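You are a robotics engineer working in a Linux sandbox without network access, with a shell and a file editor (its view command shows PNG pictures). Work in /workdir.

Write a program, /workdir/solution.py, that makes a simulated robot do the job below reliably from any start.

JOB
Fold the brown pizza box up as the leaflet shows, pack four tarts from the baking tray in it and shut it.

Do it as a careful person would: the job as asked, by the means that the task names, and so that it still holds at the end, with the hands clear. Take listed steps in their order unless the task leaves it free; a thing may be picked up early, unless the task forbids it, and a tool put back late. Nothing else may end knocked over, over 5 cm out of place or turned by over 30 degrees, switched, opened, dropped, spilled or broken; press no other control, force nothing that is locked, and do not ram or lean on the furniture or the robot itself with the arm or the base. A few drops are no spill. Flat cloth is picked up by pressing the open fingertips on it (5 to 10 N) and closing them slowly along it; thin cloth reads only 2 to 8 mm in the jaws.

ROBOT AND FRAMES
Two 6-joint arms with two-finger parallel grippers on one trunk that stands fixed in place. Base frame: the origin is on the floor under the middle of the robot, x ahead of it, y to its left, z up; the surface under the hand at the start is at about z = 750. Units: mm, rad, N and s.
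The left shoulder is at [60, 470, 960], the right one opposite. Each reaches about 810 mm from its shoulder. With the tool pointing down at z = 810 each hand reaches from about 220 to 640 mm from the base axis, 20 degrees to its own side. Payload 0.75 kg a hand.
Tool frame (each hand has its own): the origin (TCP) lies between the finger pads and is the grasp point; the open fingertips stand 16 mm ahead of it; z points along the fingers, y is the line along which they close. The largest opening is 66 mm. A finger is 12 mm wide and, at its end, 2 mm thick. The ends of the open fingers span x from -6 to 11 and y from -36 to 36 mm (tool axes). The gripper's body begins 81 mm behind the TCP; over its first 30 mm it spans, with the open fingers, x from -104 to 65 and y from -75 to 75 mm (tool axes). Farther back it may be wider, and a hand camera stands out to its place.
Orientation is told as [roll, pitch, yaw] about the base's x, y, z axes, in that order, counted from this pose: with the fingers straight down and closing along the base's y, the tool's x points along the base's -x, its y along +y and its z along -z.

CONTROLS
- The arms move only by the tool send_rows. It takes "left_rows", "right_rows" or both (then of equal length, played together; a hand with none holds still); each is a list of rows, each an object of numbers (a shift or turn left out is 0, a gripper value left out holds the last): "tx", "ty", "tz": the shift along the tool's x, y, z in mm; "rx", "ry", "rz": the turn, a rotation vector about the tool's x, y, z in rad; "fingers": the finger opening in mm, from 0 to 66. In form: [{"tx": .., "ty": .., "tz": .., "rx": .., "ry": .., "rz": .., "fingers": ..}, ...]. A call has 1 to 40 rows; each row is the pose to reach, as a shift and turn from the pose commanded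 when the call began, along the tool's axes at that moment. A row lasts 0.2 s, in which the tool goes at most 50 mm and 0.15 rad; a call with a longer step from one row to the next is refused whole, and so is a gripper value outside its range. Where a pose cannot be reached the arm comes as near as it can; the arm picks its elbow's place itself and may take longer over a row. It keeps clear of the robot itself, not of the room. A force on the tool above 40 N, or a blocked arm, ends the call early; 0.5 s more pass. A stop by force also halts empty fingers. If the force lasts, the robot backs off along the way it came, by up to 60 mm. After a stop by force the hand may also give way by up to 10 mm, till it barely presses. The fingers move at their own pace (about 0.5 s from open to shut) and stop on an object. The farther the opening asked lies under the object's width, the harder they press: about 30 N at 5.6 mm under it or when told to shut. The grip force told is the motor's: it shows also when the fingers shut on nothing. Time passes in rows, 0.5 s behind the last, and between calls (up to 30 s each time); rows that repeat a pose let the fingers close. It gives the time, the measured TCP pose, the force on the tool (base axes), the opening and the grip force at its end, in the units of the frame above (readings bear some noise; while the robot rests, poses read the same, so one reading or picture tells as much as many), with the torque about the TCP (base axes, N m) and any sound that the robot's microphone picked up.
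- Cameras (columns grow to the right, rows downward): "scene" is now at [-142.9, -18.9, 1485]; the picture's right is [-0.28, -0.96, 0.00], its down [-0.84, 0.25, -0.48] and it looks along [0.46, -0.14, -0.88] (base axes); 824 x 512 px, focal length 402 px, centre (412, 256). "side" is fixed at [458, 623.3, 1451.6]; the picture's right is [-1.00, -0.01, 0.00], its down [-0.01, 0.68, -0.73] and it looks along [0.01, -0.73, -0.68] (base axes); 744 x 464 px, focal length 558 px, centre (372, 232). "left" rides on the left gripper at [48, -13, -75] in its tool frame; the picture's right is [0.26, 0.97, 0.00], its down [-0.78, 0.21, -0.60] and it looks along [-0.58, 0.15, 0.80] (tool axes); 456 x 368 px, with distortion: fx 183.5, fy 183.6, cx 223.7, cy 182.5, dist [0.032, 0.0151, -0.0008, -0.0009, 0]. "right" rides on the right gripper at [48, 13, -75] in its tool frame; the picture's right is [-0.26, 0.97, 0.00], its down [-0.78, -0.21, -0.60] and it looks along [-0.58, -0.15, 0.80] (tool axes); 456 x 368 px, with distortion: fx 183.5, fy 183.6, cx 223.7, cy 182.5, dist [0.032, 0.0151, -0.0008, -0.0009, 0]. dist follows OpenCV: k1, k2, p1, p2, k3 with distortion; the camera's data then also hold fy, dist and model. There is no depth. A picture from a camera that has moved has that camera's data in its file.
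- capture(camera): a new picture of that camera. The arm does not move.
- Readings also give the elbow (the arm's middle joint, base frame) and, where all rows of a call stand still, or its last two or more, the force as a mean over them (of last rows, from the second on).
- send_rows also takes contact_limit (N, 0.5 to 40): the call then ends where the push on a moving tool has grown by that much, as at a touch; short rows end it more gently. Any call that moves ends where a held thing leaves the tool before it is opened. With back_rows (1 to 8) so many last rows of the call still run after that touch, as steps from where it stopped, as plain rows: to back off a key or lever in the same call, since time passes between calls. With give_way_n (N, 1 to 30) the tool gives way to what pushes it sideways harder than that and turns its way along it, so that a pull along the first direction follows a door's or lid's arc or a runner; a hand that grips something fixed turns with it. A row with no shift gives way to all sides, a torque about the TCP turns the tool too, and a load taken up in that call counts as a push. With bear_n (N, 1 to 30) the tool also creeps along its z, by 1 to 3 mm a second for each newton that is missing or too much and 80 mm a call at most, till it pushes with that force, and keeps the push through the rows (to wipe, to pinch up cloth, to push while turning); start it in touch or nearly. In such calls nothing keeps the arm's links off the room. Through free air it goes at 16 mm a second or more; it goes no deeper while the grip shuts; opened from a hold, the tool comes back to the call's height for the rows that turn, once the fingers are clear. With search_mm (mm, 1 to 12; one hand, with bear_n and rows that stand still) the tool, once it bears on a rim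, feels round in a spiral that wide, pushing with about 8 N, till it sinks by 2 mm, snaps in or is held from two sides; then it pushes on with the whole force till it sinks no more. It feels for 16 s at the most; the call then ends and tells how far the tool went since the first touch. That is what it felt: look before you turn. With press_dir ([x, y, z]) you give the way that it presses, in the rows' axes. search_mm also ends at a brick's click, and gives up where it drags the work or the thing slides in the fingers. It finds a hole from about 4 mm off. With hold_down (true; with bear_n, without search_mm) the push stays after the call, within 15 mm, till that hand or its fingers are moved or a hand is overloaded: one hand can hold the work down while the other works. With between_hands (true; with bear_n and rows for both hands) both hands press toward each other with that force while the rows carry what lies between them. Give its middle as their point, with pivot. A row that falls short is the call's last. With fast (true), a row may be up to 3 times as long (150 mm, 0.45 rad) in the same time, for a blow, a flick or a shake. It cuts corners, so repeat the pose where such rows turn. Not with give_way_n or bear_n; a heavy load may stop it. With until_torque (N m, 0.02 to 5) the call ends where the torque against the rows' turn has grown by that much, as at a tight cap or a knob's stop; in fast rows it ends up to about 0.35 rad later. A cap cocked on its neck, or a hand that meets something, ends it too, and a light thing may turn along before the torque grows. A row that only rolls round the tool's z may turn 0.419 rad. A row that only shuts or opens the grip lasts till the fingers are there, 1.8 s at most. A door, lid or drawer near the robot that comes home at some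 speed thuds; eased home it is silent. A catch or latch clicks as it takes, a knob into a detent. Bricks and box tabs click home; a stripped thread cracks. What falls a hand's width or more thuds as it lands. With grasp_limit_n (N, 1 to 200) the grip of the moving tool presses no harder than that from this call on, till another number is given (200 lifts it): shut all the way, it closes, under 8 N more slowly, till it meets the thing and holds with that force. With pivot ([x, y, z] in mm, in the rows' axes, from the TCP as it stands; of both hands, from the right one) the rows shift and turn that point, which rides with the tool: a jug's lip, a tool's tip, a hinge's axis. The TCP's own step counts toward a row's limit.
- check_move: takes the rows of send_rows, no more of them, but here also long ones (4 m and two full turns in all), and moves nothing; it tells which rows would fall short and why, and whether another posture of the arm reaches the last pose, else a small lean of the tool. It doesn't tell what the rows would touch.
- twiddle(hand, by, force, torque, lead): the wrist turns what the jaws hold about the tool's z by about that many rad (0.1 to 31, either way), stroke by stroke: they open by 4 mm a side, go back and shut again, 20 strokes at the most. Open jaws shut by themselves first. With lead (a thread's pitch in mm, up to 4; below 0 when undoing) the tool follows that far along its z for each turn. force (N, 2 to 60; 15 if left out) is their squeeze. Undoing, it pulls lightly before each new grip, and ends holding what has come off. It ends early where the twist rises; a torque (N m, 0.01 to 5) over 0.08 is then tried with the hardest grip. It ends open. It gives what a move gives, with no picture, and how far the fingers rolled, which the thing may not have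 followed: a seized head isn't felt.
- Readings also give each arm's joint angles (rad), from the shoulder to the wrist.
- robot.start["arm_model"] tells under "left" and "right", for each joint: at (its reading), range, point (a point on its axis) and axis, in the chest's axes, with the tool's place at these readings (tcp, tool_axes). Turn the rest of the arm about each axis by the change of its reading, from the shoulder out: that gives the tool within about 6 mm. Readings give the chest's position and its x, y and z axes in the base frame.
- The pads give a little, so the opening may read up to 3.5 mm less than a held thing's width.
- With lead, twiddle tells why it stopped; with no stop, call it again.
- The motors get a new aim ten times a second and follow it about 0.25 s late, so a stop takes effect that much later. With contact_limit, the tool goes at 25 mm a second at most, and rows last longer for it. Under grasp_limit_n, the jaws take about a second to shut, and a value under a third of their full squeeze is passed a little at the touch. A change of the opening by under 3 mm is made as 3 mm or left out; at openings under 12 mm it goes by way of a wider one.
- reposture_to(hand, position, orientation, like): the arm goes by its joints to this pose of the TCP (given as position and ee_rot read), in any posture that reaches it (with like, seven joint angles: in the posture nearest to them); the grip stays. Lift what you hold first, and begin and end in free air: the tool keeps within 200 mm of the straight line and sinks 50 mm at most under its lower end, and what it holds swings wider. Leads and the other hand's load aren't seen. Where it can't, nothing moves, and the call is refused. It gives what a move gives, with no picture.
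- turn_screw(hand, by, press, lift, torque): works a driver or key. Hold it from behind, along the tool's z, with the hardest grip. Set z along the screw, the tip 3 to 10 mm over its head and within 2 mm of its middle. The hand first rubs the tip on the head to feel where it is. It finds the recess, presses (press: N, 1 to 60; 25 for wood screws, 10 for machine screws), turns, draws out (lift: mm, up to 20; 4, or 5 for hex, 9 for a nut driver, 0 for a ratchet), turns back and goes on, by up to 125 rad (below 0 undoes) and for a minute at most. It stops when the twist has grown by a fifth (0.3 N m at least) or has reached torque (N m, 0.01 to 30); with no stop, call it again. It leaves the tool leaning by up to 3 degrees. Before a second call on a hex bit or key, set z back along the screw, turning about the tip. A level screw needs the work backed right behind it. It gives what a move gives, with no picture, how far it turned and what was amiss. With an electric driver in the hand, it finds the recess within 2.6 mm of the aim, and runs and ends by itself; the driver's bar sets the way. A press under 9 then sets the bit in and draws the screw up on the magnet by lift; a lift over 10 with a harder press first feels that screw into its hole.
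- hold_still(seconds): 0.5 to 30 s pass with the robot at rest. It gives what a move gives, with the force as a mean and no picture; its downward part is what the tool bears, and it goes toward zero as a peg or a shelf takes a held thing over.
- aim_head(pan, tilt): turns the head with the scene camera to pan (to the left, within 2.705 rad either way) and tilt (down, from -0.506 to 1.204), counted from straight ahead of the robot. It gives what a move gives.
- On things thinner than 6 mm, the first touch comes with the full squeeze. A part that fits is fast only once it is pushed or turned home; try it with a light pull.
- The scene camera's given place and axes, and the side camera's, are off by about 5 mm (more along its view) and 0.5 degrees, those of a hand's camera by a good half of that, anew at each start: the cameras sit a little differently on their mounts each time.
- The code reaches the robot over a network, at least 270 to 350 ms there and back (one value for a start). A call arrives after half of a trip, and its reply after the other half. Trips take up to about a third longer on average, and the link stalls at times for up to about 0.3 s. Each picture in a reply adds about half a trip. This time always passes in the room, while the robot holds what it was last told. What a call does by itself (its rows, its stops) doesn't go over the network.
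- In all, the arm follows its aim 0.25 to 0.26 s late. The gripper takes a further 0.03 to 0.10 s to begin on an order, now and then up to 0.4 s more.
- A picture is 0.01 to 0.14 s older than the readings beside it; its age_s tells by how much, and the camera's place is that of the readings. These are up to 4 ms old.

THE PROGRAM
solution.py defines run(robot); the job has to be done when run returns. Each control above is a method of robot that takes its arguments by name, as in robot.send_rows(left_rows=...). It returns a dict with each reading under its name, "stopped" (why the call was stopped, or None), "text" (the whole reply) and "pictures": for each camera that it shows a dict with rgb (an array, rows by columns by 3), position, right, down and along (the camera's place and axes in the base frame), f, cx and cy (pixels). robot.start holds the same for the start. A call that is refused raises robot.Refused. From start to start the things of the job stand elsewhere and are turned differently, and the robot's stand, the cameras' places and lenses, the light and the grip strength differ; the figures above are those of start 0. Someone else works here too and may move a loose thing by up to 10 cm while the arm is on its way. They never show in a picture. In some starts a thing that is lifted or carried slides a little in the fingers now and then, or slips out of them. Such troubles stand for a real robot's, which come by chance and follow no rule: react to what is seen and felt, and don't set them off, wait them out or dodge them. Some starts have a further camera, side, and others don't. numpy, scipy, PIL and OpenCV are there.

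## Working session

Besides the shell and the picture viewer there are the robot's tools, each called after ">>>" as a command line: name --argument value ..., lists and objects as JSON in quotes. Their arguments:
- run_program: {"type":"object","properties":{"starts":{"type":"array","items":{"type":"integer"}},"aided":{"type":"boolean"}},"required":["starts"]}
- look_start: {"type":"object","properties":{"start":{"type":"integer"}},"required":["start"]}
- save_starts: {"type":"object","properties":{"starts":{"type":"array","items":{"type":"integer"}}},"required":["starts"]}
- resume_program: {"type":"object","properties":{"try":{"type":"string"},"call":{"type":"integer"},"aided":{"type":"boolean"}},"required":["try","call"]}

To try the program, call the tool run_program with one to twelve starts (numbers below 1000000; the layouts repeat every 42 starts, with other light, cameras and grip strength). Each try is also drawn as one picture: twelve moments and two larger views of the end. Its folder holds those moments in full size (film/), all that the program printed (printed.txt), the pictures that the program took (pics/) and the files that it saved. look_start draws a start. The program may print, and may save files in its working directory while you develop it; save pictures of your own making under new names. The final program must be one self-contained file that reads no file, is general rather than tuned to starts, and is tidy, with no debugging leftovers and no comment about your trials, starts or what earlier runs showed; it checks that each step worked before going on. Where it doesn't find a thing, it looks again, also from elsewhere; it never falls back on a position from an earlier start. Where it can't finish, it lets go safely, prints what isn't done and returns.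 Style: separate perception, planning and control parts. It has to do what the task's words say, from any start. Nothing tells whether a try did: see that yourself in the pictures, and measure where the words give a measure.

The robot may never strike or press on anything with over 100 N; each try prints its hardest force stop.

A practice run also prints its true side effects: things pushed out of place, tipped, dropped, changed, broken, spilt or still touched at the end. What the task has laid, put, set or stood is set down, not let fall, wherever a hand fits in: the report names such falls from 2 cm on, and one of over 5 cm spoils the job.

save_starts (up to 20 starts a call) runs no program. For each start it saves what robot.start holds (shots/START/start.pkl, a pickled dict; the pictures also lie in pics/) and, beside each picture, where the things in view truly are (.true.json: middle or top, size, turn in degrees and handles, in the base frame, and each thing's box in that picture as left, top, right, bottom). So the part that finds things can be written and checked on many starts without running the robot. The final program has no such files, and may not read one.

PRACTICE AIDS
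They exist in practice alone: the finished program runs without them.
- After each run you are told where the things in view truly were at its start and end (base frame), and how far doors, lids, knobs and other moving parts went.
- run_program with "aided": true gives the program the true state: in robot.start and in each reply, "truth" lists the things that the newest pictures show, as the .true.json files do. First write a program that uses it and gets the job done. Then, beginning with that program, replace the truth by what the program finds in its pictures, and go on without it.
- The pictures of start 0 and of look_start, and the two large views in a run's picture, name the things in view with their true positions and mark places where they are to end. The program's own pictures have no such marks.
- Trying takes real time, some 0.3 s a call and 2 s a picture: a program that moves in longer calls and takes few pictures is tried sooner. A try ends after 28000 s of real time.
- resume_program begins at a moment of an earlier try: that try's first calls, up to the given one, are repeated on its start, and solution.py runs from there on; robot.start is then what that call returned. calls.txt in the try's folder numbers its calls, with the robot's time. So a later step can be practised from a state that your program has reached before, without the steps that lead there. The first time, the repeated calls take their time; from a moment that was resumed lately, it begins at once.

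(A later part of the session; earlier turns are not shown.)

```bash
cd /workdir && cat src/a_geom.py src/b_box.py src/c_see.py
```

```text
"""Folds a pizza box from its blank, packs four tarts in it and shuts it.

Lengths are in mm and angles in degrees, except joint angles, which are in rad.
The box frame lies on the table under the middle of the box's floor, with y
toward the roll-over front wall and x toward the side far from the robot.
The tip frame has the tool's axes and lies midway between the fingertips.
"""
import math
from collections import namedtuple

import cv2
import numpy as np
from scipy.linalg import block_diag
from scipy.spatial.transform import Rotation


# ==========================================================================
# Geometry
# ==========================================================================

def sin(degrees):
    return math.sin(math.radians(degrees))


def cos(degrees):
    return math.cos(math.radians(degrees))


def pose(rotation, position):
    frame = np.eye(4)
    frame[:3, :3] = rotation
    frame[:3, 3] = position
    return frame


def shift(x=0.0, y=0.0, z=0.0):
    return pose(np.eye(3), (x, y, z))


def twist(six):
    """The frame with this shift and rotation vector."""
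    return pose(Rotation.from_rotvec(np.radians(six[3:6])).as_matrix(), six[:3])


def untwist(frame):
    return np.r_[frame[:3, 3], np.degrees(Rotation.from_matrix(frame[:3, :3]).as_rotvec())]


def turn(x=0.0, y=0.0, z=0.0):
    return twist([0, 0, 0, x, y, z])


def inv(frame):
    return pose(frame[:3, :3].T, -frame[:3, :3].T @ frame[:3, 3])


def apply(frame, points):
    return np.asarray(points, float) @ frame[:3, :3].T + frame[:3, 3]


def blend(a, b, share):
    return a @ twist(untwist(inv(a) @ b) * share)


def heading(frame):
    return math.degrees(math.atan2(frame[1, 0], frame[0, 0]))


def square_up(columns):
    """The rotation nearest to three measured axes."""
    u, _, v = np.linalg.svd(np.array(columns, float).T)
    return u @ v


def unit(vectors):
    return vectors / (np.linalg.norm(vectors, axis=-1, keepdims=True) + 1e-9)


def slopes(function, at, step=0.02):
    """The Jacobian of a function, by differences."""
    middle = function(at)
    return np.array([(function(at + step * e) - middle) / step for e in np.eye(len(at))]).T


def inside(polygon, points):
    a = np.asarray(polygon, float)
    b = np.roll(a, -1, 0)
    x, y = points[:, :1], points[:, 1:2]
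    with np.errstate(all='ignore'):
        crossing = a[:, 0] + (y - a[:, 1]) * (b[:, 0] - a[:, 0]) / (b[:, 1] - a[:, 1])
        return (((a[:, 1] > y) != (b[:, 1] > y)) & (x < crossing)).sum(1) % 2 == 1


DOWN = turn(y=180)
TIP = shift(3.7, 0, 16)
OPEN = 66.0
TABLE = 750.0


class Chain:
    """One arm's six joints, from the robot's own arm model."""
    USED = [0, 1, 3, 4, 5, 6]

    def __init__(self, model, chest):
        self.zero = np.array(model['at'])[self.USED]
        self.limits = np.array(model['range'])[self.USED]
        self.points = np.array(model['point'])[self.USED] + chest
        self.axes = unit(np.array(model['axis'])[self.USED])
        self.tool = pose(square_up(model['tool_axes']), np.array(model['tcp']) + chest)
        self.shoulder = self.points[1]

    def forward(self, joints):
        """The tool's frame and its Jacobian."""
        frame, axes, points = np.eye(4), [], []
        turns = Rotation.from_rotvec(self.axes * (joints - self.zero)[:, None]).as_matrix()
        for axis, point, rotation in zip(self.axes, self.points, turns):
            axes.append(frame[:3, :3] @ axis)
            points.append(frame[:3, :3] @ point + frame[:3, 3])
            frame = frame @ pose(rotation, point - rotation @ point)
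        frame = frame @ self.tool
        return frame, np.vstack([np.cross(axes, frame[:3, 3] - points).T, np.transpose(axes)])

    def frame(self, joints):
        return self.forward(joints)[0]

    def solve(self, target, joints):
        """The joints nearest to the given ones that reach the target, and what they miss it by."""
        weights = np.array([1, 1, 1, 200, 200, 200.0])
        for _ in range(60):
            frame, jacobian = self.forward(joints)
            rotation = Rotation.from_matrix(target[:3, :3] @ frame[:3, :3].T).as_rotvec()
            error = np.r_[target[:3, 3] - frame[:3, 3], rotation] * weights
            if np.abs(error).max() < 0.02:
                break
            jacobian = jacobian * weights[:, None]
            step = np.linalg.solve(jacobian.T @ jacobian + 9 * np.eye(6), jacobian.T @ error)
            joints = joints + step / max(1, np.abs(step).max() / 0.3)
        return joints, np.abs(error).max()


# ==========================================================================
# The box: panels of the flat blank, each hinged to its parent
# ==========================================================================

CARD = 2.8
WALL = 48.0
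SIDES = {'near': -1, 'far': 1}
Panel = namedtuple('Panel', 'parent crease axis outline')


def mirrored(outline):
    return [(-x, y) for x, y in outline[::-1]]


def blank_panels():
    def across(parent, crease, way, half):
        return Panel(parent, (0, crease), (way, 0), half + mirrored(half))

    panels = {
        'floor': across(None, 0, 1, [(86.5, -91.5), (86.5, 91.5)]),
        'front': across('floor', 91.5, 1, [(86.5, 91.5), (86.5, 139.5)]),
        'top': across('front', 139.5, 1, [(82.5, 139.5), (82.5, 146.4)]),
        'inner': across('top', 146.4, 1, [(82.5, 146.4), (82.5, 191.5), (64, 191.5),
                                          (62, 194), (31, 194), (29, 191.5)]),
        'back': across('floor', -91.5, -1, [(86.5, -139.5), (86.5, -91.5)]),
        'lid': across('back', -139.5, -1, [(82, -312), (82, -139.5)]),
        'flap': across('lid', -312, -1, [(66, -350), (77, -312)]),
    }
    for name, sign in SIDES.items():
        place = list if sign > 0 else mirrored
        side = name + ' side'
        panels[side] = Panel('floor', (86.5 * sign, 0), (0, -sign), place(
            [(86.5, -88), (134.5, -88), (134.5, 88), (86.5, 88)]))
        panels[name + ' front ear'] = Panel(side, (0, 88), (1, 0), place(
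            [(89.5, 88), (133, 88), (133, 128), (120, 146.5), (89.5, 146.5)]))
        panels[name + ' back ear'] = Panel(side, (0, -88), (-1, 0), place(
            [(89.5, -142), (120, -142), (133, -124), (133, -88), (89.5, -88)]))
        panels[name + ' wing'] = Panel('lid', (82 * sign, 0), (0, -sign), place(
            [(82, -303), (121, -291), (121, -187), (109, -168), (95, -153), (82, -147)]))
    return panels


PANELS = blank_panels()
SLOTS = [[(x - 18, 82), (x - 18, 87), (x + 18, 87), (x + 18, 82)] for x in (47, -47)]


def panel_frames(folds):
    """For each panel, the map from the flat blank's coordinates to the box frame."""
    frames = {None: np.eye(4)}
    for name, panel in PANELS.items():
        hinge = np.array([*panel.crease, CARD / 2])
        rotation = turn(*np.multiply(panel.axis, folds.get(name, 0.0)))[:3, :3]
        frames[name] = frames[panel.parent] @ pose(rotation, hinge - rotation @ hinge)
    del frames[None]
    return frames


def edge_samples(gap=5.0):
    """Rows of panel number, place and direction along all edges of the blank."""
    rows = []
    for number, (name, panel) in enumerate(PANELS.items()):
        for outline in [panel.outline] + (SLOTS if name == 'floor' else []):
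            corners = np.array(outline, float)
            for a, b in zip(corners, np.roll(corners, -1, 0)):
                count = int(np.linalg.norm(b - a) / gap + 0.1)
                rows += [(number, *(a + (i + 0.5) / count * (b - a)), *unit(b - a)) for i in range(count)]
    return np.array(rows)


EDGES = edge_samples()


def ray_hits(frames, eye, points):
    """Per panel and point, where the ray through the point meets the panel: 1 at the point, inf if never."""
    hits = np.full((len(PANELS), len(points)), np.inf)
    for number, (name, panel) in enumerate(PANELS.items()):
        back = inv(frames[name])
        start = apply(back, eye)
        way = apply(back, points) - start
        with np.errstate(all='ignore'):
            share = (CARD / 2 - start[2]) / way[:, 2]
            spot = start + share[:, None] * way
        met = (share > 0) & inside(panel.outline, spot)
        for slot in SLOTS if name == 'floor' else []:
            met &= ~inside(slot, spot)
        hits[number, met] = share[met]
    return hits


# ==========================================================================
# Perception
# ==========================================================================

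class View:
    """One picture with its camera."""

    def __init__(self, picture):
        self.frame = pose(square_up([picture[k] for k in ('right', 'down', 'along')]), picture['position'])
        self.focal = np.array([picture['f'], picture.get('fy', picture['f'])])
        self.centre = np.array([picture['cx'], picture['cy']]) - 0.5
        self.distortion = np.array(picture.get('dist', np.zeros(5)), float)
        self.image = cv2.GaussianBlur(np.asarray(picture['rgb'], np.float32), (0, 0), 0.6)
        self.size = np.array(self.image.shape[1::-1])
        self.blinds = []

    def project(self, points):
        depth = np.maximum(points[..., 2], 1e-3)
        x, y = points[..., 0] / depth, points[..., 1] / depth
        k1, k2, p1, p2, k3 = self.distortion
        r2 = np.minimum(x * x + y * y, 9)
        k = 1 + r2 * (k1 + r2 * (k2 + r2 * k3))
        bent = [x * k + 2 * p1 * x * y + p2 * (r2 + 2 * x * x), y * k + p1 * (r2 + 2 * y * y) + 2 * p2 * x * y]
        return np.clip(np.stack(bent, -1) * self.focal + self.centre, -9999, 9999)

    def mask_fingers(self, mount, width):
        """Notes, for each finger, the planes through the camera that bound what it hides."""
        back = inv(mount)
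        self.blinds = []
        for sign in (1, -1):
            within = apply(back, (2, sign * (width / 2 + 5), 0))
            planes = [np.cross(apply(back, start), back[:3, :3] @ way)
                      for start, way, _, _ in finger_lines(sign, width)]
            self.blinds.append(unit(np.array([plane * np.sign(plane @ within) for plane in planes])))

    def shows(self, points, margin=3):
        pixels = self.project(points)
        shown = (points[..., 2] > 20) & ((pixels > margin) & (pixels < self.size - 1 - margin)).all(-1)
        for planes in self.blinds:
            shown &= (unit(points) @ planes.T).min(-1) < -margin / self.focal[0]
        return shown

    def sample(self, pixels, image=None):
        pixels = pixels.astype(np.float32)
        return cv2.remap(self.image if image is None else image, pixels[..., 0], pixels[..., 1], cv2.INTER_LINEAR)

    def normals(self, points, along, outward):
        """Pixels of edge points, the edges' outward normals there, and their pixels per mm."""
        pixels = self.project(points)
        run = self.project(points + along) - pixels
        normal = unit(run[:, ::-1] * (1, -1))
        normal *= np.sign(np.sum(normal * (self.project(points + outward) - pixels), 1))[:, None]
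        return pixels, normal, np.linalg.norm(run, axis=1)


def warmth(colour):
    return (colour[..., 0] - colour[..., 2]) / (colour[..., 0] + colour[..., 2] + 30)


def brightness(colour):
    return colour.sum(-1)


def card_to_ground(inner, outer):
    """How clearly brown card gives way to a paler, colder ground."""
    likely = ((brightness(outer) > 0.62 * brightness(inner)) & (brightness(inner) > 40)
              & (inner[..., 2] > 0.3 * inner[..., 0]))
    return likely * (warmth(inner) - warmth(outer)) / 0.07


def dark_to_light(inner, outer):
    return (brightness(outer) - brightness(inner)) / (brightness(outer) + brightness(inner) + 30) / 0.25


def find_edges(view, pixels, normals, reach, contrast):
    """Offsets along the normals of the clearest steps in colour, and whether each is clear enough."""
    steps = np.arange(-reach - 3, reach + 3.01, 0.5)
    profile = view.sample(pixels[:, None] + normals[:, None] * steps[None, :, None])
    smooth = cv2.blur(profile, (3, 1))
    inner, outer, steps = smooth[:, 1:-11], smooth[:, 11:-1], steps[6:-6]
    score = contrast(inner, outer) * (1 - 0.4 * (steps / reach) ** 2)
    rows, best = np.arange(len(pixels)), score.argmax(1)
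    inner, outer = inner[rows, best], outer[rows, best]
    window = profile[rows[:, None], best[:, None] + np.arange(1, 12)]
    mix = np.einsum('nkc,nc->nk', window - outer[:, None], inner - outer)
    mix /= np.sum((inner - outer) ** 2, 1)[:, None] + 1e-6
    return steps[best] - 2.75 + 0.5 * np.clip(mix, 0, 1).sum(1), score[rows, best] > 1


def robust_step(jacobian, offsets, found, scale, prior, at):
    """A step that moves edges onto their offsets, the pictures' information, and what is left over."""
    step = np.zeros(len(at))
    for _ in range(6):
        weights = found / (1 + ((offsets - jacobian @ step) / scale) ** 2) ** 2 / (3 * scale ** 2)
        information = jacobian.T @ (jacobian * weights[:, None])
        step = np.linalg.solve(information + prior, jacobian.T @ (weights * offsets) - prior @ at)
    return step, information, offsets - jacobian @ step


def finger_lines(sign, width):
    """The outline of a fingertip in the tool frame: each line's start, way, outward side and clear stretch."""
    return (((8.8, sign * (width / 2 + 1), 16), (0.163, sign * 0.567, -1), (1, 0, 0), range(2, 23, 2)),
            ((-1.3, sign * width / 2, 16), (1, 0, 0), (0, -sign, 0), range(2, 9)),
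            ((-1.3, sign * width / 2, 16), (-0.35, sign * 0.095, -1), (-1, 0, 0), range(2, 23, 2)))


def find_mount(view, stated):
    """Where a hand camera sits on its tool, from the open fingertips in its picture; None if unclear."""
    rows = [(np.add(start, np.multiply(way, s)), way, outward)
            for sign in (1, -1) for start, way, outward, stretch in finger_lines(sign, OPEN) for s in stretch]
    points, along, outward = np.array(rows, float).transpose(1, 0, 2)
    back, offset = inv(stated), np.zeros(3)
    for reach in (14, 8, 4, 3):
        pixels, normals, _ = view.normals(apply(back, points - offset), along @ stated[:3, :3],
                                          outward @ stated[:3, :3])
        offsets, found = find_edges(view, pixels, normals, reach, dark_to_light)
        jacobian = slopes(lambda x: np.sum(view.project(apply(back, points - x)) * normals, 1), offset)
        step, _, left = robust_step(jacobian, offsets, found, max(0.6, reach / 3), np.eye(3) / 25, offset)
        offset += step
    good = (found & (np.abs(left) < 0.8)).reshape(2, -1).mean(1)
    return shift(*offset) @ stated if good.min() > 0.7 else None


def tint(view):
    """Each pixel's warmth over that of the white table, and its brightness as a share of the table's."""
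    blue = view.image[..., 2]
    table = np.median(view.image[blue >= np.percentile(blue, 88)], axis=0)
    return warmth(view.image) - warmth(table), brightness(view.image) / brightness(table)


def card_map(view):
    """1 where the picture shows card, -1 where it shows the table, 0 where it shows something else."""
    warm, light = tint(view)
    card = np.clip((warm - 0.1) / 0.04, -1, 1)
    return (card * np.where(card > 0, (warm < 0.33) & (light > 0.15), light > 0.5)).astype(np.float32)


def box_probes(eye, folds):
    """Points on the card (sign 1) and on the table round it (sign -1), as seen from an eye in the box frame."""
    frames = panel_frames(folds)
    grid = np.mgrid[-170:171:17, -385:230:17].reshape(2, -1).T.astype(float)
    ring = np.array([(cos(a), sin(a), 0) for a in range(0, 360, 45)])
    on_card = np.vstack([apply(frames[name], np.insert(grid[inside(panel.outline, grid)], 2, CARD, 1))
                         for name, panel in PANELS.items()])
    ground = np.insert(grid, 2, 0, 1)

    def covered(points, radius):
        return np.array([np.isfinite(ray_hits(frames, eye, points + radius * r).min(0)) for r in ring])

    on_card = on_card[covered(on_card, 4).all(0) & ~covered(on_card, 40).all(0)]
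    ground = ground[~covered(ground, 4).any(0) & covered(ground, 32).any(0)]
    return np.vstack([on_card, ground]), np.r_[np.ones(len(on_card)), -np.ones(len(ground))]


def search_box(view, camera, guess, folds, reach, reach_turn):
    """The box's frame on the table that best explains where the picture shows card, and how well (up to 1)."""
    card, back = card_map(view), inv(camera)
    best = None
    for gap, gap_turn in ((14, 7), (4, 2)):
        points, signs = box_probes(apply(inv(guess), camera[:3, 3]), folds)
        line = np.arange(-(reach // gap), reach // gap + 1) * gap
        moves = np.array([(x, y, 0) for x in line for y in line], float)
        best = (-np.inf,)
        for angle in np.arange(-(reach_turn // gap_turn), reach_turn // gap_turn + 1) * gap_turn:
            turned = guess @ turn(z=angle)
            seen = apply(back @ turned, points) + (moves @ back[:3, :3].T)[:, None]
            shown = view.shows(seen)
            votes = (view.sample(view.project(seen), card) * shown) @ signs
            scores = votes / (shown.sum(1) + 40) - np.linalg.norm(moves, axis=1) * 2e-4 - abs(angle) * 4e-4
            if scores.max() > best[0]:
                best = scores.max(), shift(*moves[scores.argmax()]) @ turned
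        guess, reach, reach_turn = best[1], 16, 8
    return guess, best[0]


Outline = namedtuple('Outline', 'panels points pixels normals')


def box_outline(view, seen_at, folds):
    """The card's edges that should stand out against the table; seen_at is the box in the camera's frame."""
    frames = panel_frames(folds)
    panels = EDGES[:, 0].astype(int)
    maps = np.array(list(frames.values()))[panels]
    flat = np.c_[EDGES[:, 1:3], np.full(len(panels), CARD / 2)]
    points = np.einsum('nij,nj->ni', maps[:, :3, :3], flat) + maps[:, :3, 3]
    along, face = np.einsum('nij,nj->ni', maps[:, :3, :2], EDGES[:, 3:5]), maps[:, :3, 2]
    eye = inv(seen_at)[:3, 3]
    distance = np.linalg.norm(points - eye, axis=1)
    outward = unit(np.cross(along, points - eye))
    outward *= np.sign(np.sum(outward * np.cross(along, face), 1))[:, None]
    hits = ray_hits(frames, eye, points)
    hits[panels, np.arange(len(panels))] = np.inf
    good = hits.min(0) > 1 - 2.5 / distance
    skin = np.sign(np.sum(outward * face, 1)) * CARD / 2
    flat[:, 2] += skin
    points += face * skin[:, None]
    pixel = distance / view.focal[0]
    for gap in (1.5, 3.5):
        good &= np.isinf(ray_hits(frames, eye, points + outward * (gap * pixel)[:, None]).min(0))
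    points = apply(seen_at, points)
    pixels, normals, scale = view.normals(points, along @ seen_at[:3, :3].T, outward @ seen_at[:3, :3].T)
    good &= view.shows(points, 4) & (scale * pixel > 0.25)
    return Outline(panels[good], flat[good], pixels[good], normals[good])


Fit = namedtuple('Fit', 'seen_at shape information matched missed')


class Shape:
    """The angles of the creases that have been bent, and their covariance."""

    def __init__(self, folds=(), doubt=np.zeros((0, 0))):
        self.folds, self.doubt = dict(folds), doubt

    def guessing(self, guess, spread=10.0):
        folds = {**self.folds, **guess}
        doubt = np.pad(self.doubt, (0, len(folds) - len(self.folds))) + 0.5 * np.eye(len(folds))
        for number, name in enumerate(folds):
            if name in guess:
                doubt[number] = doubt[:, number] = 0
                doubt[number, number] = spread ** 2
        return Shape(folds, doubt)


def fit_box(view, seen_at, pivot, doubt, shape, reaches=(22, 14, 9, 5, 3, 3)):
    """Adjusts the box's place in the camera's frame (as a twist about the pivot, with covariance
    doubt) and its shape, till the outline lies on the picture's edges."""
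    prior = np.linalg.inv(block_diag(doubt, shape.doubt))
    change = np.zeros(len(prior))

    def state(x):
        bent = {name: angle + by for (name, angle), by in zip(shape.folds.items(), x[6:])}
        return pivot @ twist(x) @ inv(pivot) @ seen_at, bent

    def across(x):
        place, bent = state(x)
        maps = (place @ np.array(list(panel_frames(bent).values())))[outline.panels]
        points = np.einsum('nij,nj->ni', maps[:, :3, :3], outline.points) + maps[:, :3, 3]
        return np.sum(view.project(points) * outline.normals, 1)

    for reach in reaches:
        outline = box_outline(view, *state(change))
        if len(outline.panels) < 12:
            return None
        offsets, found = find_edges(view, outline.pixels, outline.normals, reach, card_to_ground)
        step, information, left = robust_step(slopes(across, change), offsets, found,
                                              max(0.8, reach / 4), prior, change)
        change = change + step
    matched = found & (np.abs(left) < 1.5)
    lit = brightness(view.sample(outline.pixels[:, None] + outline.normals[:, None] * [[[-3], [3]]]))
    hidden = lit[:, 1] < 0.65 * np.median(lit[:, 0])
    total = np.linalg.inv(information + prior)
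    place, bent = state(change)
    return Fit(place, Shape(bent, total[6:, 6:]), np.linalg.inv(total[:6, :6]) - prior[:6, :6],
               int(matched.sum()), int((~matched & ~hidden).sum()))


class Calibration:
    """A Kalman filter over an arm's joint offsets (6), its tool offset (6) and the box's place (x, y, z, yaw)."""
    STRAY = np.diag(np.square([0.8, 0.8, 0.8, 0.25, 0.25, 0.25]))

    def __init__(self, chain, mount):
        self.chain, self.mount = chain, mount
        self.state = np.r_[np.zeros(14), TABLE, 0]
        self.doubt = np.diag(np.square([0.5, 1, 1.5, 2.5, 2.5, 3, 10, 10, 6, 2, 2, 2, 0, 0, 1.5, 0]))
        home = chain.frame(chain.zero)
        self.correct(lambda x: (self.tool(chain.zero, x) - home)[:3, 3], np.eye(3) * 5.0 ** 2)

    def tool(self, joints, state=None):
        state = self.state if state is None else state
        return self.chain.frame(joints + np.radians(state[:6])) @ twist(state[6:12])

    def joints(self, tool, near):
        """The joint readings at which the tool truly is at this frame, and what they miss it by."""
        offsets = np.radians(self.state[:6])
        joints, miss = self.chain.solve(tool @ inv(twist(self.state[6:12])), near + offsets)
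        return joints - offsets, miss

    def box(self, state=None):
        state = self.state if state is None else state
        return shift(*state[12:15]) @ turn(z=state[15])

    def expect_box(self, frame, spread, spread_turn):
        loose = [12, 13, 15]
        self.state[loose] = frame[0, 3], frame[1, 3], heading(frame)
        self.doubt[loose] = self.doubt[:, loose] = 0
        self.doubt[loose, loose] = np.square([spread, spread, spread_turn])

    def box_from_tool(self, joints, state=None):
        return inv(self.tool(joints, state)) @ self.box(state)

    def predict(self, joints):
        """The box in the camera's frame, and the covariance of that as a twist about the tool."""
        now = self.box_from_tool(joints)
        jacobian = slopes(lambda x: untwist(self.box_from_tool(joints, x) @ inv(now)), self.state)
        return inv(self.mount) @ now, jacobian @ self.doubt @ jacobian.T + self.STRAY

    def update(self, joints, fit):
        seen = self.mount @ fit.seen_at
        noise = np.linalg.inv(fit.information + 1e-5 * np.eye(6)) + self.STRAY
        self.correct(lambda x: untwist(self.box_from_tool(joints, x) @ inv(seen)), noise)

    def correct(self, error, noise):
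        state = self.state
        for _ in range(3):
            jacobian = slopes(error, state)
            gain = self.doubt @ jacobian.T @ np.linalg.inv(jacobian @ self.doubt @ jacobian.T + noise)
            state = self.state - gain @ (error(state) + jacobian @ (self.state - state))
        self.state = state
        self.doubt = self.doubt - gain @ jacobian @ self.doubt
        self.doubt = (self.doubt + self.doubt.T) / 2
```

```bash
cd /workdir && cat src/d_plan.py src/e_arm.py
```

```text
# ==========================================================================
# Planning
# ==========================================================================

# A tip frame, the opening, the force to push with and how far along the tool's y that force acts.
Step = namedtuple('Step', 'tip fingers push lever', defaults=(None, np.zeros(3), 0.0))
PRESS = 14.0
OVERVIEW = shift(-20, -120, 140) @ turn(z=90) @ DOWN
LID_VIEW = shift(0, -310, 130) @ turn(z=90) @ DOWN


def placed(frame, steps):
    return [step._replace(tip=frame @ step.tip, push=frame[:3, :3] @ step.push) for step in steps]


def downward(force):
    return np.array([0, 0, -force])


def crease_frame(name):
    """A panel's crease in the flat blank's coordinates, with y toward the panel."""
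    panel = PANELS[name]
    return shift(*panel.crease) @ turn(z=math.degrees(math.atan2(panel.axis[1], panel.axis[0])))


def face_grip(name, angle, depth=16.0):
    """The tip frame that holds a wall by its faces from above when the wall stands at this angle."""
    return crease_frame(name) @ shift(z=CARD / 2) @ turn(x=angle - 90) @ shift(z=WALL - depth) @ DOWN


# What is folded by pinching: its hinges, crease and length, the least angle to rest at and the angle to bend it to.
Flap = namedtuple('Flap', 'hinges crease length least goal')
FLAPS = {
    'near side': Flap(['near side'], crease_frame('near side'), WALL, 78, 148),
    'far side': Flap(['far side'], crease_frame('far side'), WALL, 78, 148),
    'inner wall': Flap(['top', 'inner'], shift(0, 143), 48.5, 92, 176),
    'front wall': Flap(['front'], crease_frame('front'), 54.5, 27, 85),
    'lid flap': Flap(['flap'], crease_frame('flap'), 38.0, 95, 176),
    'near wing': Flap(['near wing'], shift(0, -240) @ crease_frame('near wing'), 39.0, 90, 170),
    'far wing': Flap(['far wing'], shift(0, -240) @ crease_frame('far wing'), 39.0, 90, 170),
}

# The hand's yaw in the box frame on each ear before it is folded, which leaves the wrist room to twist it.
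EARS = {'far back ear': 90, 'near back ear': -90, 'near front ear': 90, 'far front ear': -90}


def ear_grip(name, folds, radius=30.0, depth=15.0):
    """The tip frame that holds an ear by its faces from above."""
    side = PANELS[name].parent
    x, y = PANELS[side].crease[0], PANELS[name].crease[1]
    upright = shift(x, y + math.copysign(radius, y), WALL - depth) @ turn(z=EARS[name]) @ DOWN
    return panel_frames(folds)[name] @ inv(panel_frames({side: 90})[name]) @ upright


class Pinch:
    """Steps for folding a flap whose parent panel lies on the table: the inner fingertip presses on
    the parent, inset from the crease, while the outer one works the flap.  The crease frame lies
    on the table with y toward the flap."""
    GAP, SQUEEZE = 6.0, 7.0

    def __init__(self, crease, length, flipped, angle):
        self.crease, self.length, self.angle = crease, length, angle
        self.reach = length * cos(min(angle, 90)) + CARD / 2 * sin(angle)
        self.inset = min(length + 6, OPEN - self.reach - self.GAP)
        self.flip = turn(z=180 * flipped)
        self.sign = -1 if flipped else 1
        self.last, self.reached, self.way_back = (0, OPEN), angle, []

    def step(self, roll, width, press=PRESS, rise=0.0, squeeze=0.0):
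        tilt = width * sin(roll) + CARD
        anchor = shift(0, -self.inset, CARD - min(tilt, 0) + 3.2 * sin(max(roll, 0)) + rise)
        tip = self.crease @ anchor @ turn(x=roll) @ shift(0, width / 2) @ DOWN @ self.flip
        return Step(tip, max(width - squeeze, 0), downward(press), -self.sign * width / 2 * np.clip(tilt, -1, 1))

    def above(self, height):
        return self.step(0, OPEN, 0, height).tip

    def rolls(self):
        return [self.step(roll, 50).tip for roll in range(0, 49, 4)]

    def near(self, roll):
        return [self.step(roll, OPEN, 0, rise) for rise in (40, 18, 9, 7)]

    def land(self, roll):
        return [self.step(roll, OPEN, 0, rise) for rise in (4, 2, 0.5)] + [self.step(roll, OPEN, press) for press in (5, 10, PRESS)]

    def nip(self):
        return self.reach + self.inset - self.SQUEEZE

    def anchor(self, tip, width):
        """Takes over where the fingers, at this tip frame and opening, have nipped the flap's edge."""
        inner = apply(inv(self.crease) @ tip, (0, -self.sign * width / 2, 0))[1]
        self.inset = max(width - self.reach + 0.095 * self.length * sin(self.angle), 4)
        self.crease = self.crease @ shift(y=inner + self.inset)

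    def fold(self, roll, goal):
        """The nipped edge sticks on the outer finger while the hand rolls about the inner tip.  Once the
        flap is steep enough to slide on the finger, the outer tip sweeps it round the crease."""
        depth, sweeps = self.length * sin(self.angle), goal > 115

        def stuck(now):
            rise = min(depth + self.inset * sin(now), self.length)
            width = math.sqrt(self.length ** 2 - rise ** 2) + self.inset * cos(now) - 0.095 * depth
            return width, now + math.degrees(math.asin(rise / self.length))

        end = next((now for now in np.arange(roll + 2, 46) if stuck(now)[1] > (now + 55 if sweeps else goal)), 46)
        rolls = np.linspace(roll + 2, end, int((end - roll) / 4.5) + 2)
        steps = [self.step(now, stuck(now)[0], squeeze=self.SQUEEZE * (self.angle < 40)) for now in rolls]
        self.last, self.reached = (end, stuck(end)[0]), stuck(end)[1]
        if end == 46 or not sweeps:
            return steps
        radius = min(0.6 * self.length, 0.62 * self.inset)

        def on_arc(at):
            x, z = self.inset + radius * cos(at) + CARD / 2 * sin(at), radius * sin(at) - CARD * cos(at)
            return math.degrees(math.atan2(z, x)), math.hypot(x, z)

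        path = list(np.linspace(self.last, on_arc(115), 7)[1:]) + [on_arc(at) for at in np.linspace(115, goal, 6)[1:]]
        self.last, self.reached, self.way_back = on_arc(100), goal, [on_arc(at) for at in np.linspace(goal, 100, 5)[1:]]
        return steps + [self.step(*place) for place in path]

    def release(self):
        roll, width = self.last
        steps = [self.step(*place, PRESS / 2) for place in self.way_back]
        steps += [self.step(roll, width, 0, rise)._replace(fingers=None) for rise in (2, 8, 15)]
        for share in np.linspace(0, 1, 5)[1:]:
            steps.append(self.step(roll * (1 - 0.4 * share), width + (OPEN - width) * share, 0, 16 + 8 * share))
        return steps + [self.step(0.45 * roll, OPEN, 0, 45), self.step(0.3 * roll, OPEN, 0, 70)]


class RollOver:
    """The left hand's steps for rolling the inner wall over the ears while the box is held down.  The hand leans
    outward: its lower fingertip pushes the front wall upright, then the upper one presses the inner wall round."""
    UPRIGHT, OUTER, INNER, TORQUE = 88.0, 35.0, 26.0, 110.0
    PLACE, SIDE_LEAN = -58.0, 0.0

    def __init__(self, folds):
        self.folds = folds

    def hand(self, lower_tip, width, lean, back=0.0):
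        return (shift(*lower_tip) @ turn(x=-lean) @ shift(self.PLACE, -width / 2, back)
                @ turn(y=-self.SIDE_LEAN) @ DOWN)

    def wall_push(self, angle, torque=0.0, gap=0.0, back=0.0):
        wall = panel_frames({'front': angle})['front']
        lean = np.interp(angle, (40, self.UPRIGHT), (45, 32))
        tip = self.hand(apply(wall, (0, 91.5 + self.OUTER, 0)) + (0, gap, 0), OPEN, lean, back)
        return Step(tip, OPEN, wall[:3, 2] * torque / self.OUTER, OPEN / 2)

    def approach(self):
        return [self.wall_push(self.folds['front'], 0, 22, back) for back in (75, 40, 15, 0, 0)]

    def raise_wall(self):
        start = self.folds['front']
        return [self.wall_push(start, 0, 10)] + [self.wall_push(angle, min(3.5 * (angle - start), self.TORQUE))
                                                 for angle in np.linspace(start, self.UPRIGHT, 12)]

    def wall_turn(self, share, clear=0.0):
        folds = {name: self.folds[name] + share * (90 - self.folds[name]) for name in ('top', 'inner')}
        wall = panel_frames({'front': self.UPRIGHT, **folds})['inner']
        upper = apply(wall, (0, 146.4 + self.INNER, 0))
        lean, span = 32, 94 - upper[1]
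        lower = upper + (0, span, -span * sin(lean) / cos(lean))
        push = np.array([0, np.interp(share, (0, 0.7), (-3, 0)), np.interp(share, (0, 0.3, 0.8, 1), (0, -6, -6, -3))])
        width = span / cos(lean) + clear
        return Step(self.hand(lower, width, lean), width, push)

    def turn_over(self):
        return ([self.wall_turn(0, clear) for clear in (20, 15, 10, 5)]
                + [self.wall_turn(share) for share in np.linspace(0, 0.55, 10)])

    def hook(self, tip):
        """Eases the push off where the hand has got to, while the fingers hold the inner wall down."""
        return [Step(tip, 21.0)] * 3

    def release(self, tip):
        return [Step(tip @ shift(z=-back), width) for width, back in ((30, 0), (36, 10), (42, 30), (55, 60), (OPEN, 90))]


def wall_grip(width, height, gap=0.0):
    """The right hand's tip frame astride the front wall, with the outer fingertip this gap outside it."""
    return shift(56, 93 + gap - width / 2, height) @ turn(y=13) @ DOWN


def on_ridge(rise):
    """The left hand's tip frame when its shut fingers lie this far above the front wall's top."""
    return shift(-55, 75, 49 + rise) @ turn(x=-40) @ DOWN


def rest_after(angle):
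    """Where a crease comes to rest after it was held at this angle."""
    return 0.64 * angle - 6.5


def tipped(angle):
    """The box tipped backward about its back crease, in the frame that it had on the table."""
    hinge = shift(0, -91.5, CARD / 2)
    return hinge @ turn(x=angle) @ inv(hinge)


FRONT_GRIP = shift(45, 88.5, 28) @ DOWN
SIDE_GRIP = shift(-86.5, 33, 30) @ turn(x=-45) @ turn(z=-90) @ DOWN


class Tuck:
    """Tip frames, in the box frame, for folding a wing or the flap of the standing lid."""
    PLACES = {'far wing': (-279, 68), 'near wing': (-279, -68), 'flap': (0, 0)}

    def __init__(self, name, flipped):
        along, self.lean = self.PLACES[name]
        self.name, self.flip = name, turn(z=180 * flipped)
        self.crease = shift(0, along) @ crease_frame(name)

    def frame(self, folds):
        return panel_frames(folds)['lid'] @ self.crease

    def face(self, folds, radius=25.0):
        """Holds the panel by its faces."""
        return (self.frame(folds) @ shift(z=CARD / 2) @ turn(x=folds.get(self.name, 0.0) - 90) @ shift(z=radius)
                @ turn(y=self.lean) @ DOWN @ self.flip)

    def astride(self, folds, on_lid=26.0, on_panel=26.0):
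        """Holds the fold between the outer faces of the lid and the panel: the tip frame and the opening."""
        angle = folds[self.name]
        lid = np.array([-on_lid, 0])
        panel = np.array([on_panel * cos(angle), CARD / 2 + on_panel * sin(angle)]) + CARD / 2 * np.array([sin(angle), -cos(angle)])
        span = panel - lid
        tip = (self.frame(folds) @ shift(0, *(lid + panel) / 2) @ turn(x=math.degrees(math.atan2(span[1], span[0])))
               @ shift(z=-4.5 * abs(sin(self.lean))) @ turn(y=-self.lean) @ self.flip)
        return tip, np.linalg.norm(span)


# ==========================================================================
# Control: one arm
# ==========================================================================

class Failure(Exception):
    """A step that could not be done."""


class Arm:
    """Moves the fingertips to true poses, with the joints' lag and give allowed for."""
    STIFFNESS = np.array([80.0, 270, 230, 55, 80, 10])
    ROW_SHIFT, ROW_TURN = 42.0, 7.5
    clicked = False

    def __init__(self, robot, name):
        self.robot, self.name, self.reply = robot, name, robot.start
        self.chain = Chain(robot.start['arm_model'][name], np.array(robot.start['chest position']))
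        stated = inv(self.read_pose()) @ View(robot.start['pictures'][name]).frame
        self.stated_mount = stated
        self.calibration = Calibration(self.chain, stated)
        self.way = np.zeros(6)
        self.aim = self.joints()
        self.trim = np.zeros(6)
        self.sent, self.in_step, self.other = None, False, None

    def reading(self, key):
        return self.reply[f'{self.name}_{key}']

    def read_pose(self):
        rotation = Rotation.from_euler('xyz', self.reading('ee_rot')).as_matrix()
        return pose(rotation @ DOWN[:3, :3], self.reading('position'))

    def joints(self):
        return self.chain.solve(self.read_pose(), np.array(self.reading('joint angles'))[Chain.USED])[0]

    def tip(self, joints=None):
        return self.calibration.tool(self.joints() if joints is None else joints) @ TIP

    def picture(self):
        view = View(self.robot.capture(camera=self.name)['pictures'][self.name])
        if self.calibration.mount is self.stated_mount and self.reading('width') > OPEN - 1:
            mount = find_mount(view, self.stated_mount)
            self.calibration.mount = self.stated_mount if mount is None else mount
        view.mask_fingers(self.calibration.mount, self.reading('width'))
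        return view

    def solve(self, tip, near):
        return self.calibration.joints(tip @ inv(TIP), near)

    def posture(self, tip):
        """The elbow-up joints for a tip frame, with the wrist's roll nearest to its middle; None if out of reach."""
        away = tip[:2, 3] - self.chain.shoulder[:2]
        bearing = math.atan2(away[1], away[0])
        roll = (bearing - math.radians(heading(tip @ DOWN)) + math.pi) % (2 * math.pi) - math.pi
        side = np.sign(self.chain.axes[0, 2])
        joints, miss = self.solve(tip, np.array([side * bearing, 0.5, 1.5, 0, 1.2, side * roll]))
        low, high = self.chain.limits.T
        return joints if miss < 0.5 and joints[2] > 0.4 and (joints > low + 0.05).all() and (
            joints < high - 0.05).all() else None

    def room(self, tips):
        """The least distance, in rad, from a joint's end or from the straight wrist along these tip frames."""
        joints, least = self.posture(tips[0]), np.inf
        if joints is None:
            return -np.inf
        for tip in tips:
            joints, miss = self.solve(tip, joints)
            low, high = self.chain.limits.T
            least = min(least, *(joints - low), *(high - joints), joints[2] - 0.3, joints[4] - 0.15, 1 - miss)
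        return least

    def lag(self, joints, give):
        """How far the command must lead the joints for their weight and for their friction, which grows with the load."""
        tool = self.chain.frame(joints)
        lever = np.linalg.norm((tool[:3, 3] - 150 * tool[:3, 2] - self.chain.shoulder)[:2])
        sag = np.array([0, 0.041 * lever, 5.5, 0.5, 1, 0])
        friction = np.array([3, 3.5, 2.5, 4.5, 4, 5]) + np.array([0, 0.48, 0.5, 0, 0, 0]) * np.abs(sag - 1000 * give)
        return (self.way * friction - sag) / 1000

    def tip_jacobian(self, joints, lever=0.0):
        tool, jacobian = self.chain.forward(joints)
        return jacobian[:3] + np.cross(jacobian[3:].T, tool[:3, :3] @ (TIP[:3, 3] + (0, lever, 0))).T

    def give(self, joints, force, lever=0.0):
        """How far the joints give when the fingertips push with this force."""
        return self.tip_jacobian(joints, lever).T @ force / 1000 / self.STIFFNESS

    def command(self, joints, step):
        """The pose to send so that the joints come to these angles and the tips press as asked."""
        self.way = np.clip(self.way + (joints - self.aim) / 0.002, -1, 1)
        self.aim = joints
        give = self.give(joints, step.push, step.lever)
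        return self.chain.frame(joints + self.trim + self.lag(joints, give) + give)

    def settle(self):
        """In free air, gives the arm an absolute command, from which rows can be counted."""
        self.command_absolutely(self.command(self.joints(), Step(None)))

    def command_absolutely(self, target):
        angles = Rotation.from_matrix((target @ DOWN)[:3, :3]).as_euler('xyz')
        self.reply = self.robot.reposture_to(hand=self.name, position=target[:3, 3].tolist(),
                                             orientation=angles.tolist())
        self.sent, self.in_step = target, True

    def true_up(self):
        """In free air, adds to the next commands what the joints fell short by."""
        short = np.clip(self.aim - self.joints(), -0.015, 0.015)
        self.way = np.clip(self.way + short / 0.002 * (self.way * short > 0), -1, 1)
        self.trim = self.trim + short

    def hold_to(self, step, slack=2.0):
        """Repeats a step, each time with what the joints fell short by, till the tips are there; False if never."""
        for _ in range(4):
            if np.linalg.norm((self.tip() - step.tip)[:3, 3]) < slack:
                return True
            self.true_up()
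            self.follow([step] * 2)
        return False

    def correct_push(self, force, slack):
        """In contact, adds to the next commands what the push lacks of this force; False if that is within slack."""
        lacking = force + np.array(self.reading('force'))
        if np.linalg.norm(lacking) < slack:
            return False
        self.trim = self.trim + self.give(self.aim, 0.8 * lacking)
        return True

    def load(self):
        """The upward force on the fingertips, and where it acts along the tool's y."""
        axes, force = self.tip()[:3, :3], np.array(self.reading('force'))
        torque = np.array(self.reading('ft_torque')) * 1000 - np.cross(axes @ TIP[:3, 3], force)
        return force[2], -torque @ axes[:, 0] / max(force[2], 3)

    def follow(self, steps, **options):
        """Runs the steps; where the grip merely lost what it pinched, it goes on with the rest."""
        rows = []
        for step in steps:
            joints, miss = self.solve(step.tip, self.aim)
            if miss > 2:
                raise Failure(f'a pose is out of the {self.name} arm\'s reach')
            target = self.command(joints, step)
            rows += [(target, step.fingers)]
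        while rows:
            rows = self.send(rows, options)

    def send(self, rows, options):
        """Sends the first rows in one call and returns those that are still to do."""
        spread, last = [], self.sent
        for target, fingers in rows:
            change = untwist(inv(last) @ target)
            count = math.ceil(max(np.linalg.norm(change[:3]) / 48, np.linalg.norm(change[3:]) / 8.4, 1e-6))
            spread += [(blend(last, target, (i + 1) / count), fingers) for i in range(count)]
            last = target
        now = spread[:40]
        message = []
        for target, fingers in now:
            change = untwist(inv(self.sent) @ target)
            row = dict(zip(('tx', 'ty', 'tz', 'rx', 'ry', 'rz'), [*change[:3], *np.radians(change[3:])]))
            message.append({**row, **({} if fingers is None else {'fingers': np.clip(fingers, 0, OPEN)})})
        message = [{key: float(value) for key, value in row.items()} for row in message]
        if 'bear_n' in options:
            way = unit(self.tip_jacobian(self.aim) @ self.give(self.aim, downward(1.0)))
            options = {**options, 'press_dir': (way @ self.sent[:3, :3]).tolist(), 'bear_n': -options['bear_n'] * way[2]}
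            self.in_step = False
        self.reply = self.robot.send_rows(**{self.name + '_rows': message}, **options)
        self.clicked = self.clicked or 'click' in self.reply['text']
        reason = self.reply['stopped'] or ('out of reach' in self.reply['text'] and 'short of its goal')
        if not reason:
            self.sent = now[-1][0]
            return spread[40:]
        print('   STOP', reason[:90], self.reading('force'))
        self.sent, self.in_step = self.read_pose(), False
        if self.other.in_step:
            self.other.command_absolutely(self.other.sent)
        if 'left the tool' not in reason:
            self.aim = self.joints()
            raise Failure(f'the {self.name} arm was {reason}')
        done = int(reason.split('row')[1].split()[0])
        if 'bear_n' not in options:
            self.command_absolutely(now[done - 1][0])
            print('   resync', self.reply['stopped'], self.reading('force'), np.round((self.read_pose() - self.sent)[:3, 3], 1))
        return spread[min(done, len(spread) - 1):]

    def route(self, tip, fingers=None):
        """Steps along the straight line to a tip frame, turning the way that the wrist allows."""
        goal = self.posture(tip)
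        if goal is None:
            raise Failure(f'a pose is out of the {self.name} arm\'s reach')
        begin, start = self.aim, self.tip(self.aim)
        turns = [self.tip(begin + share * (goal - begin)) for share in np.linspace(0, 1, 9)]
        angle = sum(np.linalg.norm(untwist(inv(a) @ b)[3:]) for a, b in zip(turns, turns[1:]))
        count = math.ceil(max(np.linalg.norm(tip[:3, 3] - start[:3, 3]) / self.ROW_SHIFT, angle / self.ROW_TURN, 1))
        steps = []
        for share in np.arange(1, count + 1) / count:
            frame = self.tip(begin + share * (goal - begin))
            frame[:3, 3] = start[:3, 3] + share * (tip[:3, 3] - start[:3, 3])
            steps.append(Step(frame, fingers))
        return steps + steps[-1:]

    def travel(self, tip, fingers=None):
        self.trim = np.zeros(6)
        if self.sent is None or not self.in_step:
            self.settle()
        self.follow(self.route(tip, fingers))

    def grip(self, widths, **options):
        rows = [(self.sent, width) for width in widths]
        while rows:
            rows = self.send(rows, options)

    def wait(self, seconds):
        self.reply = self.robot.hold_still(seconds=seconds)
```

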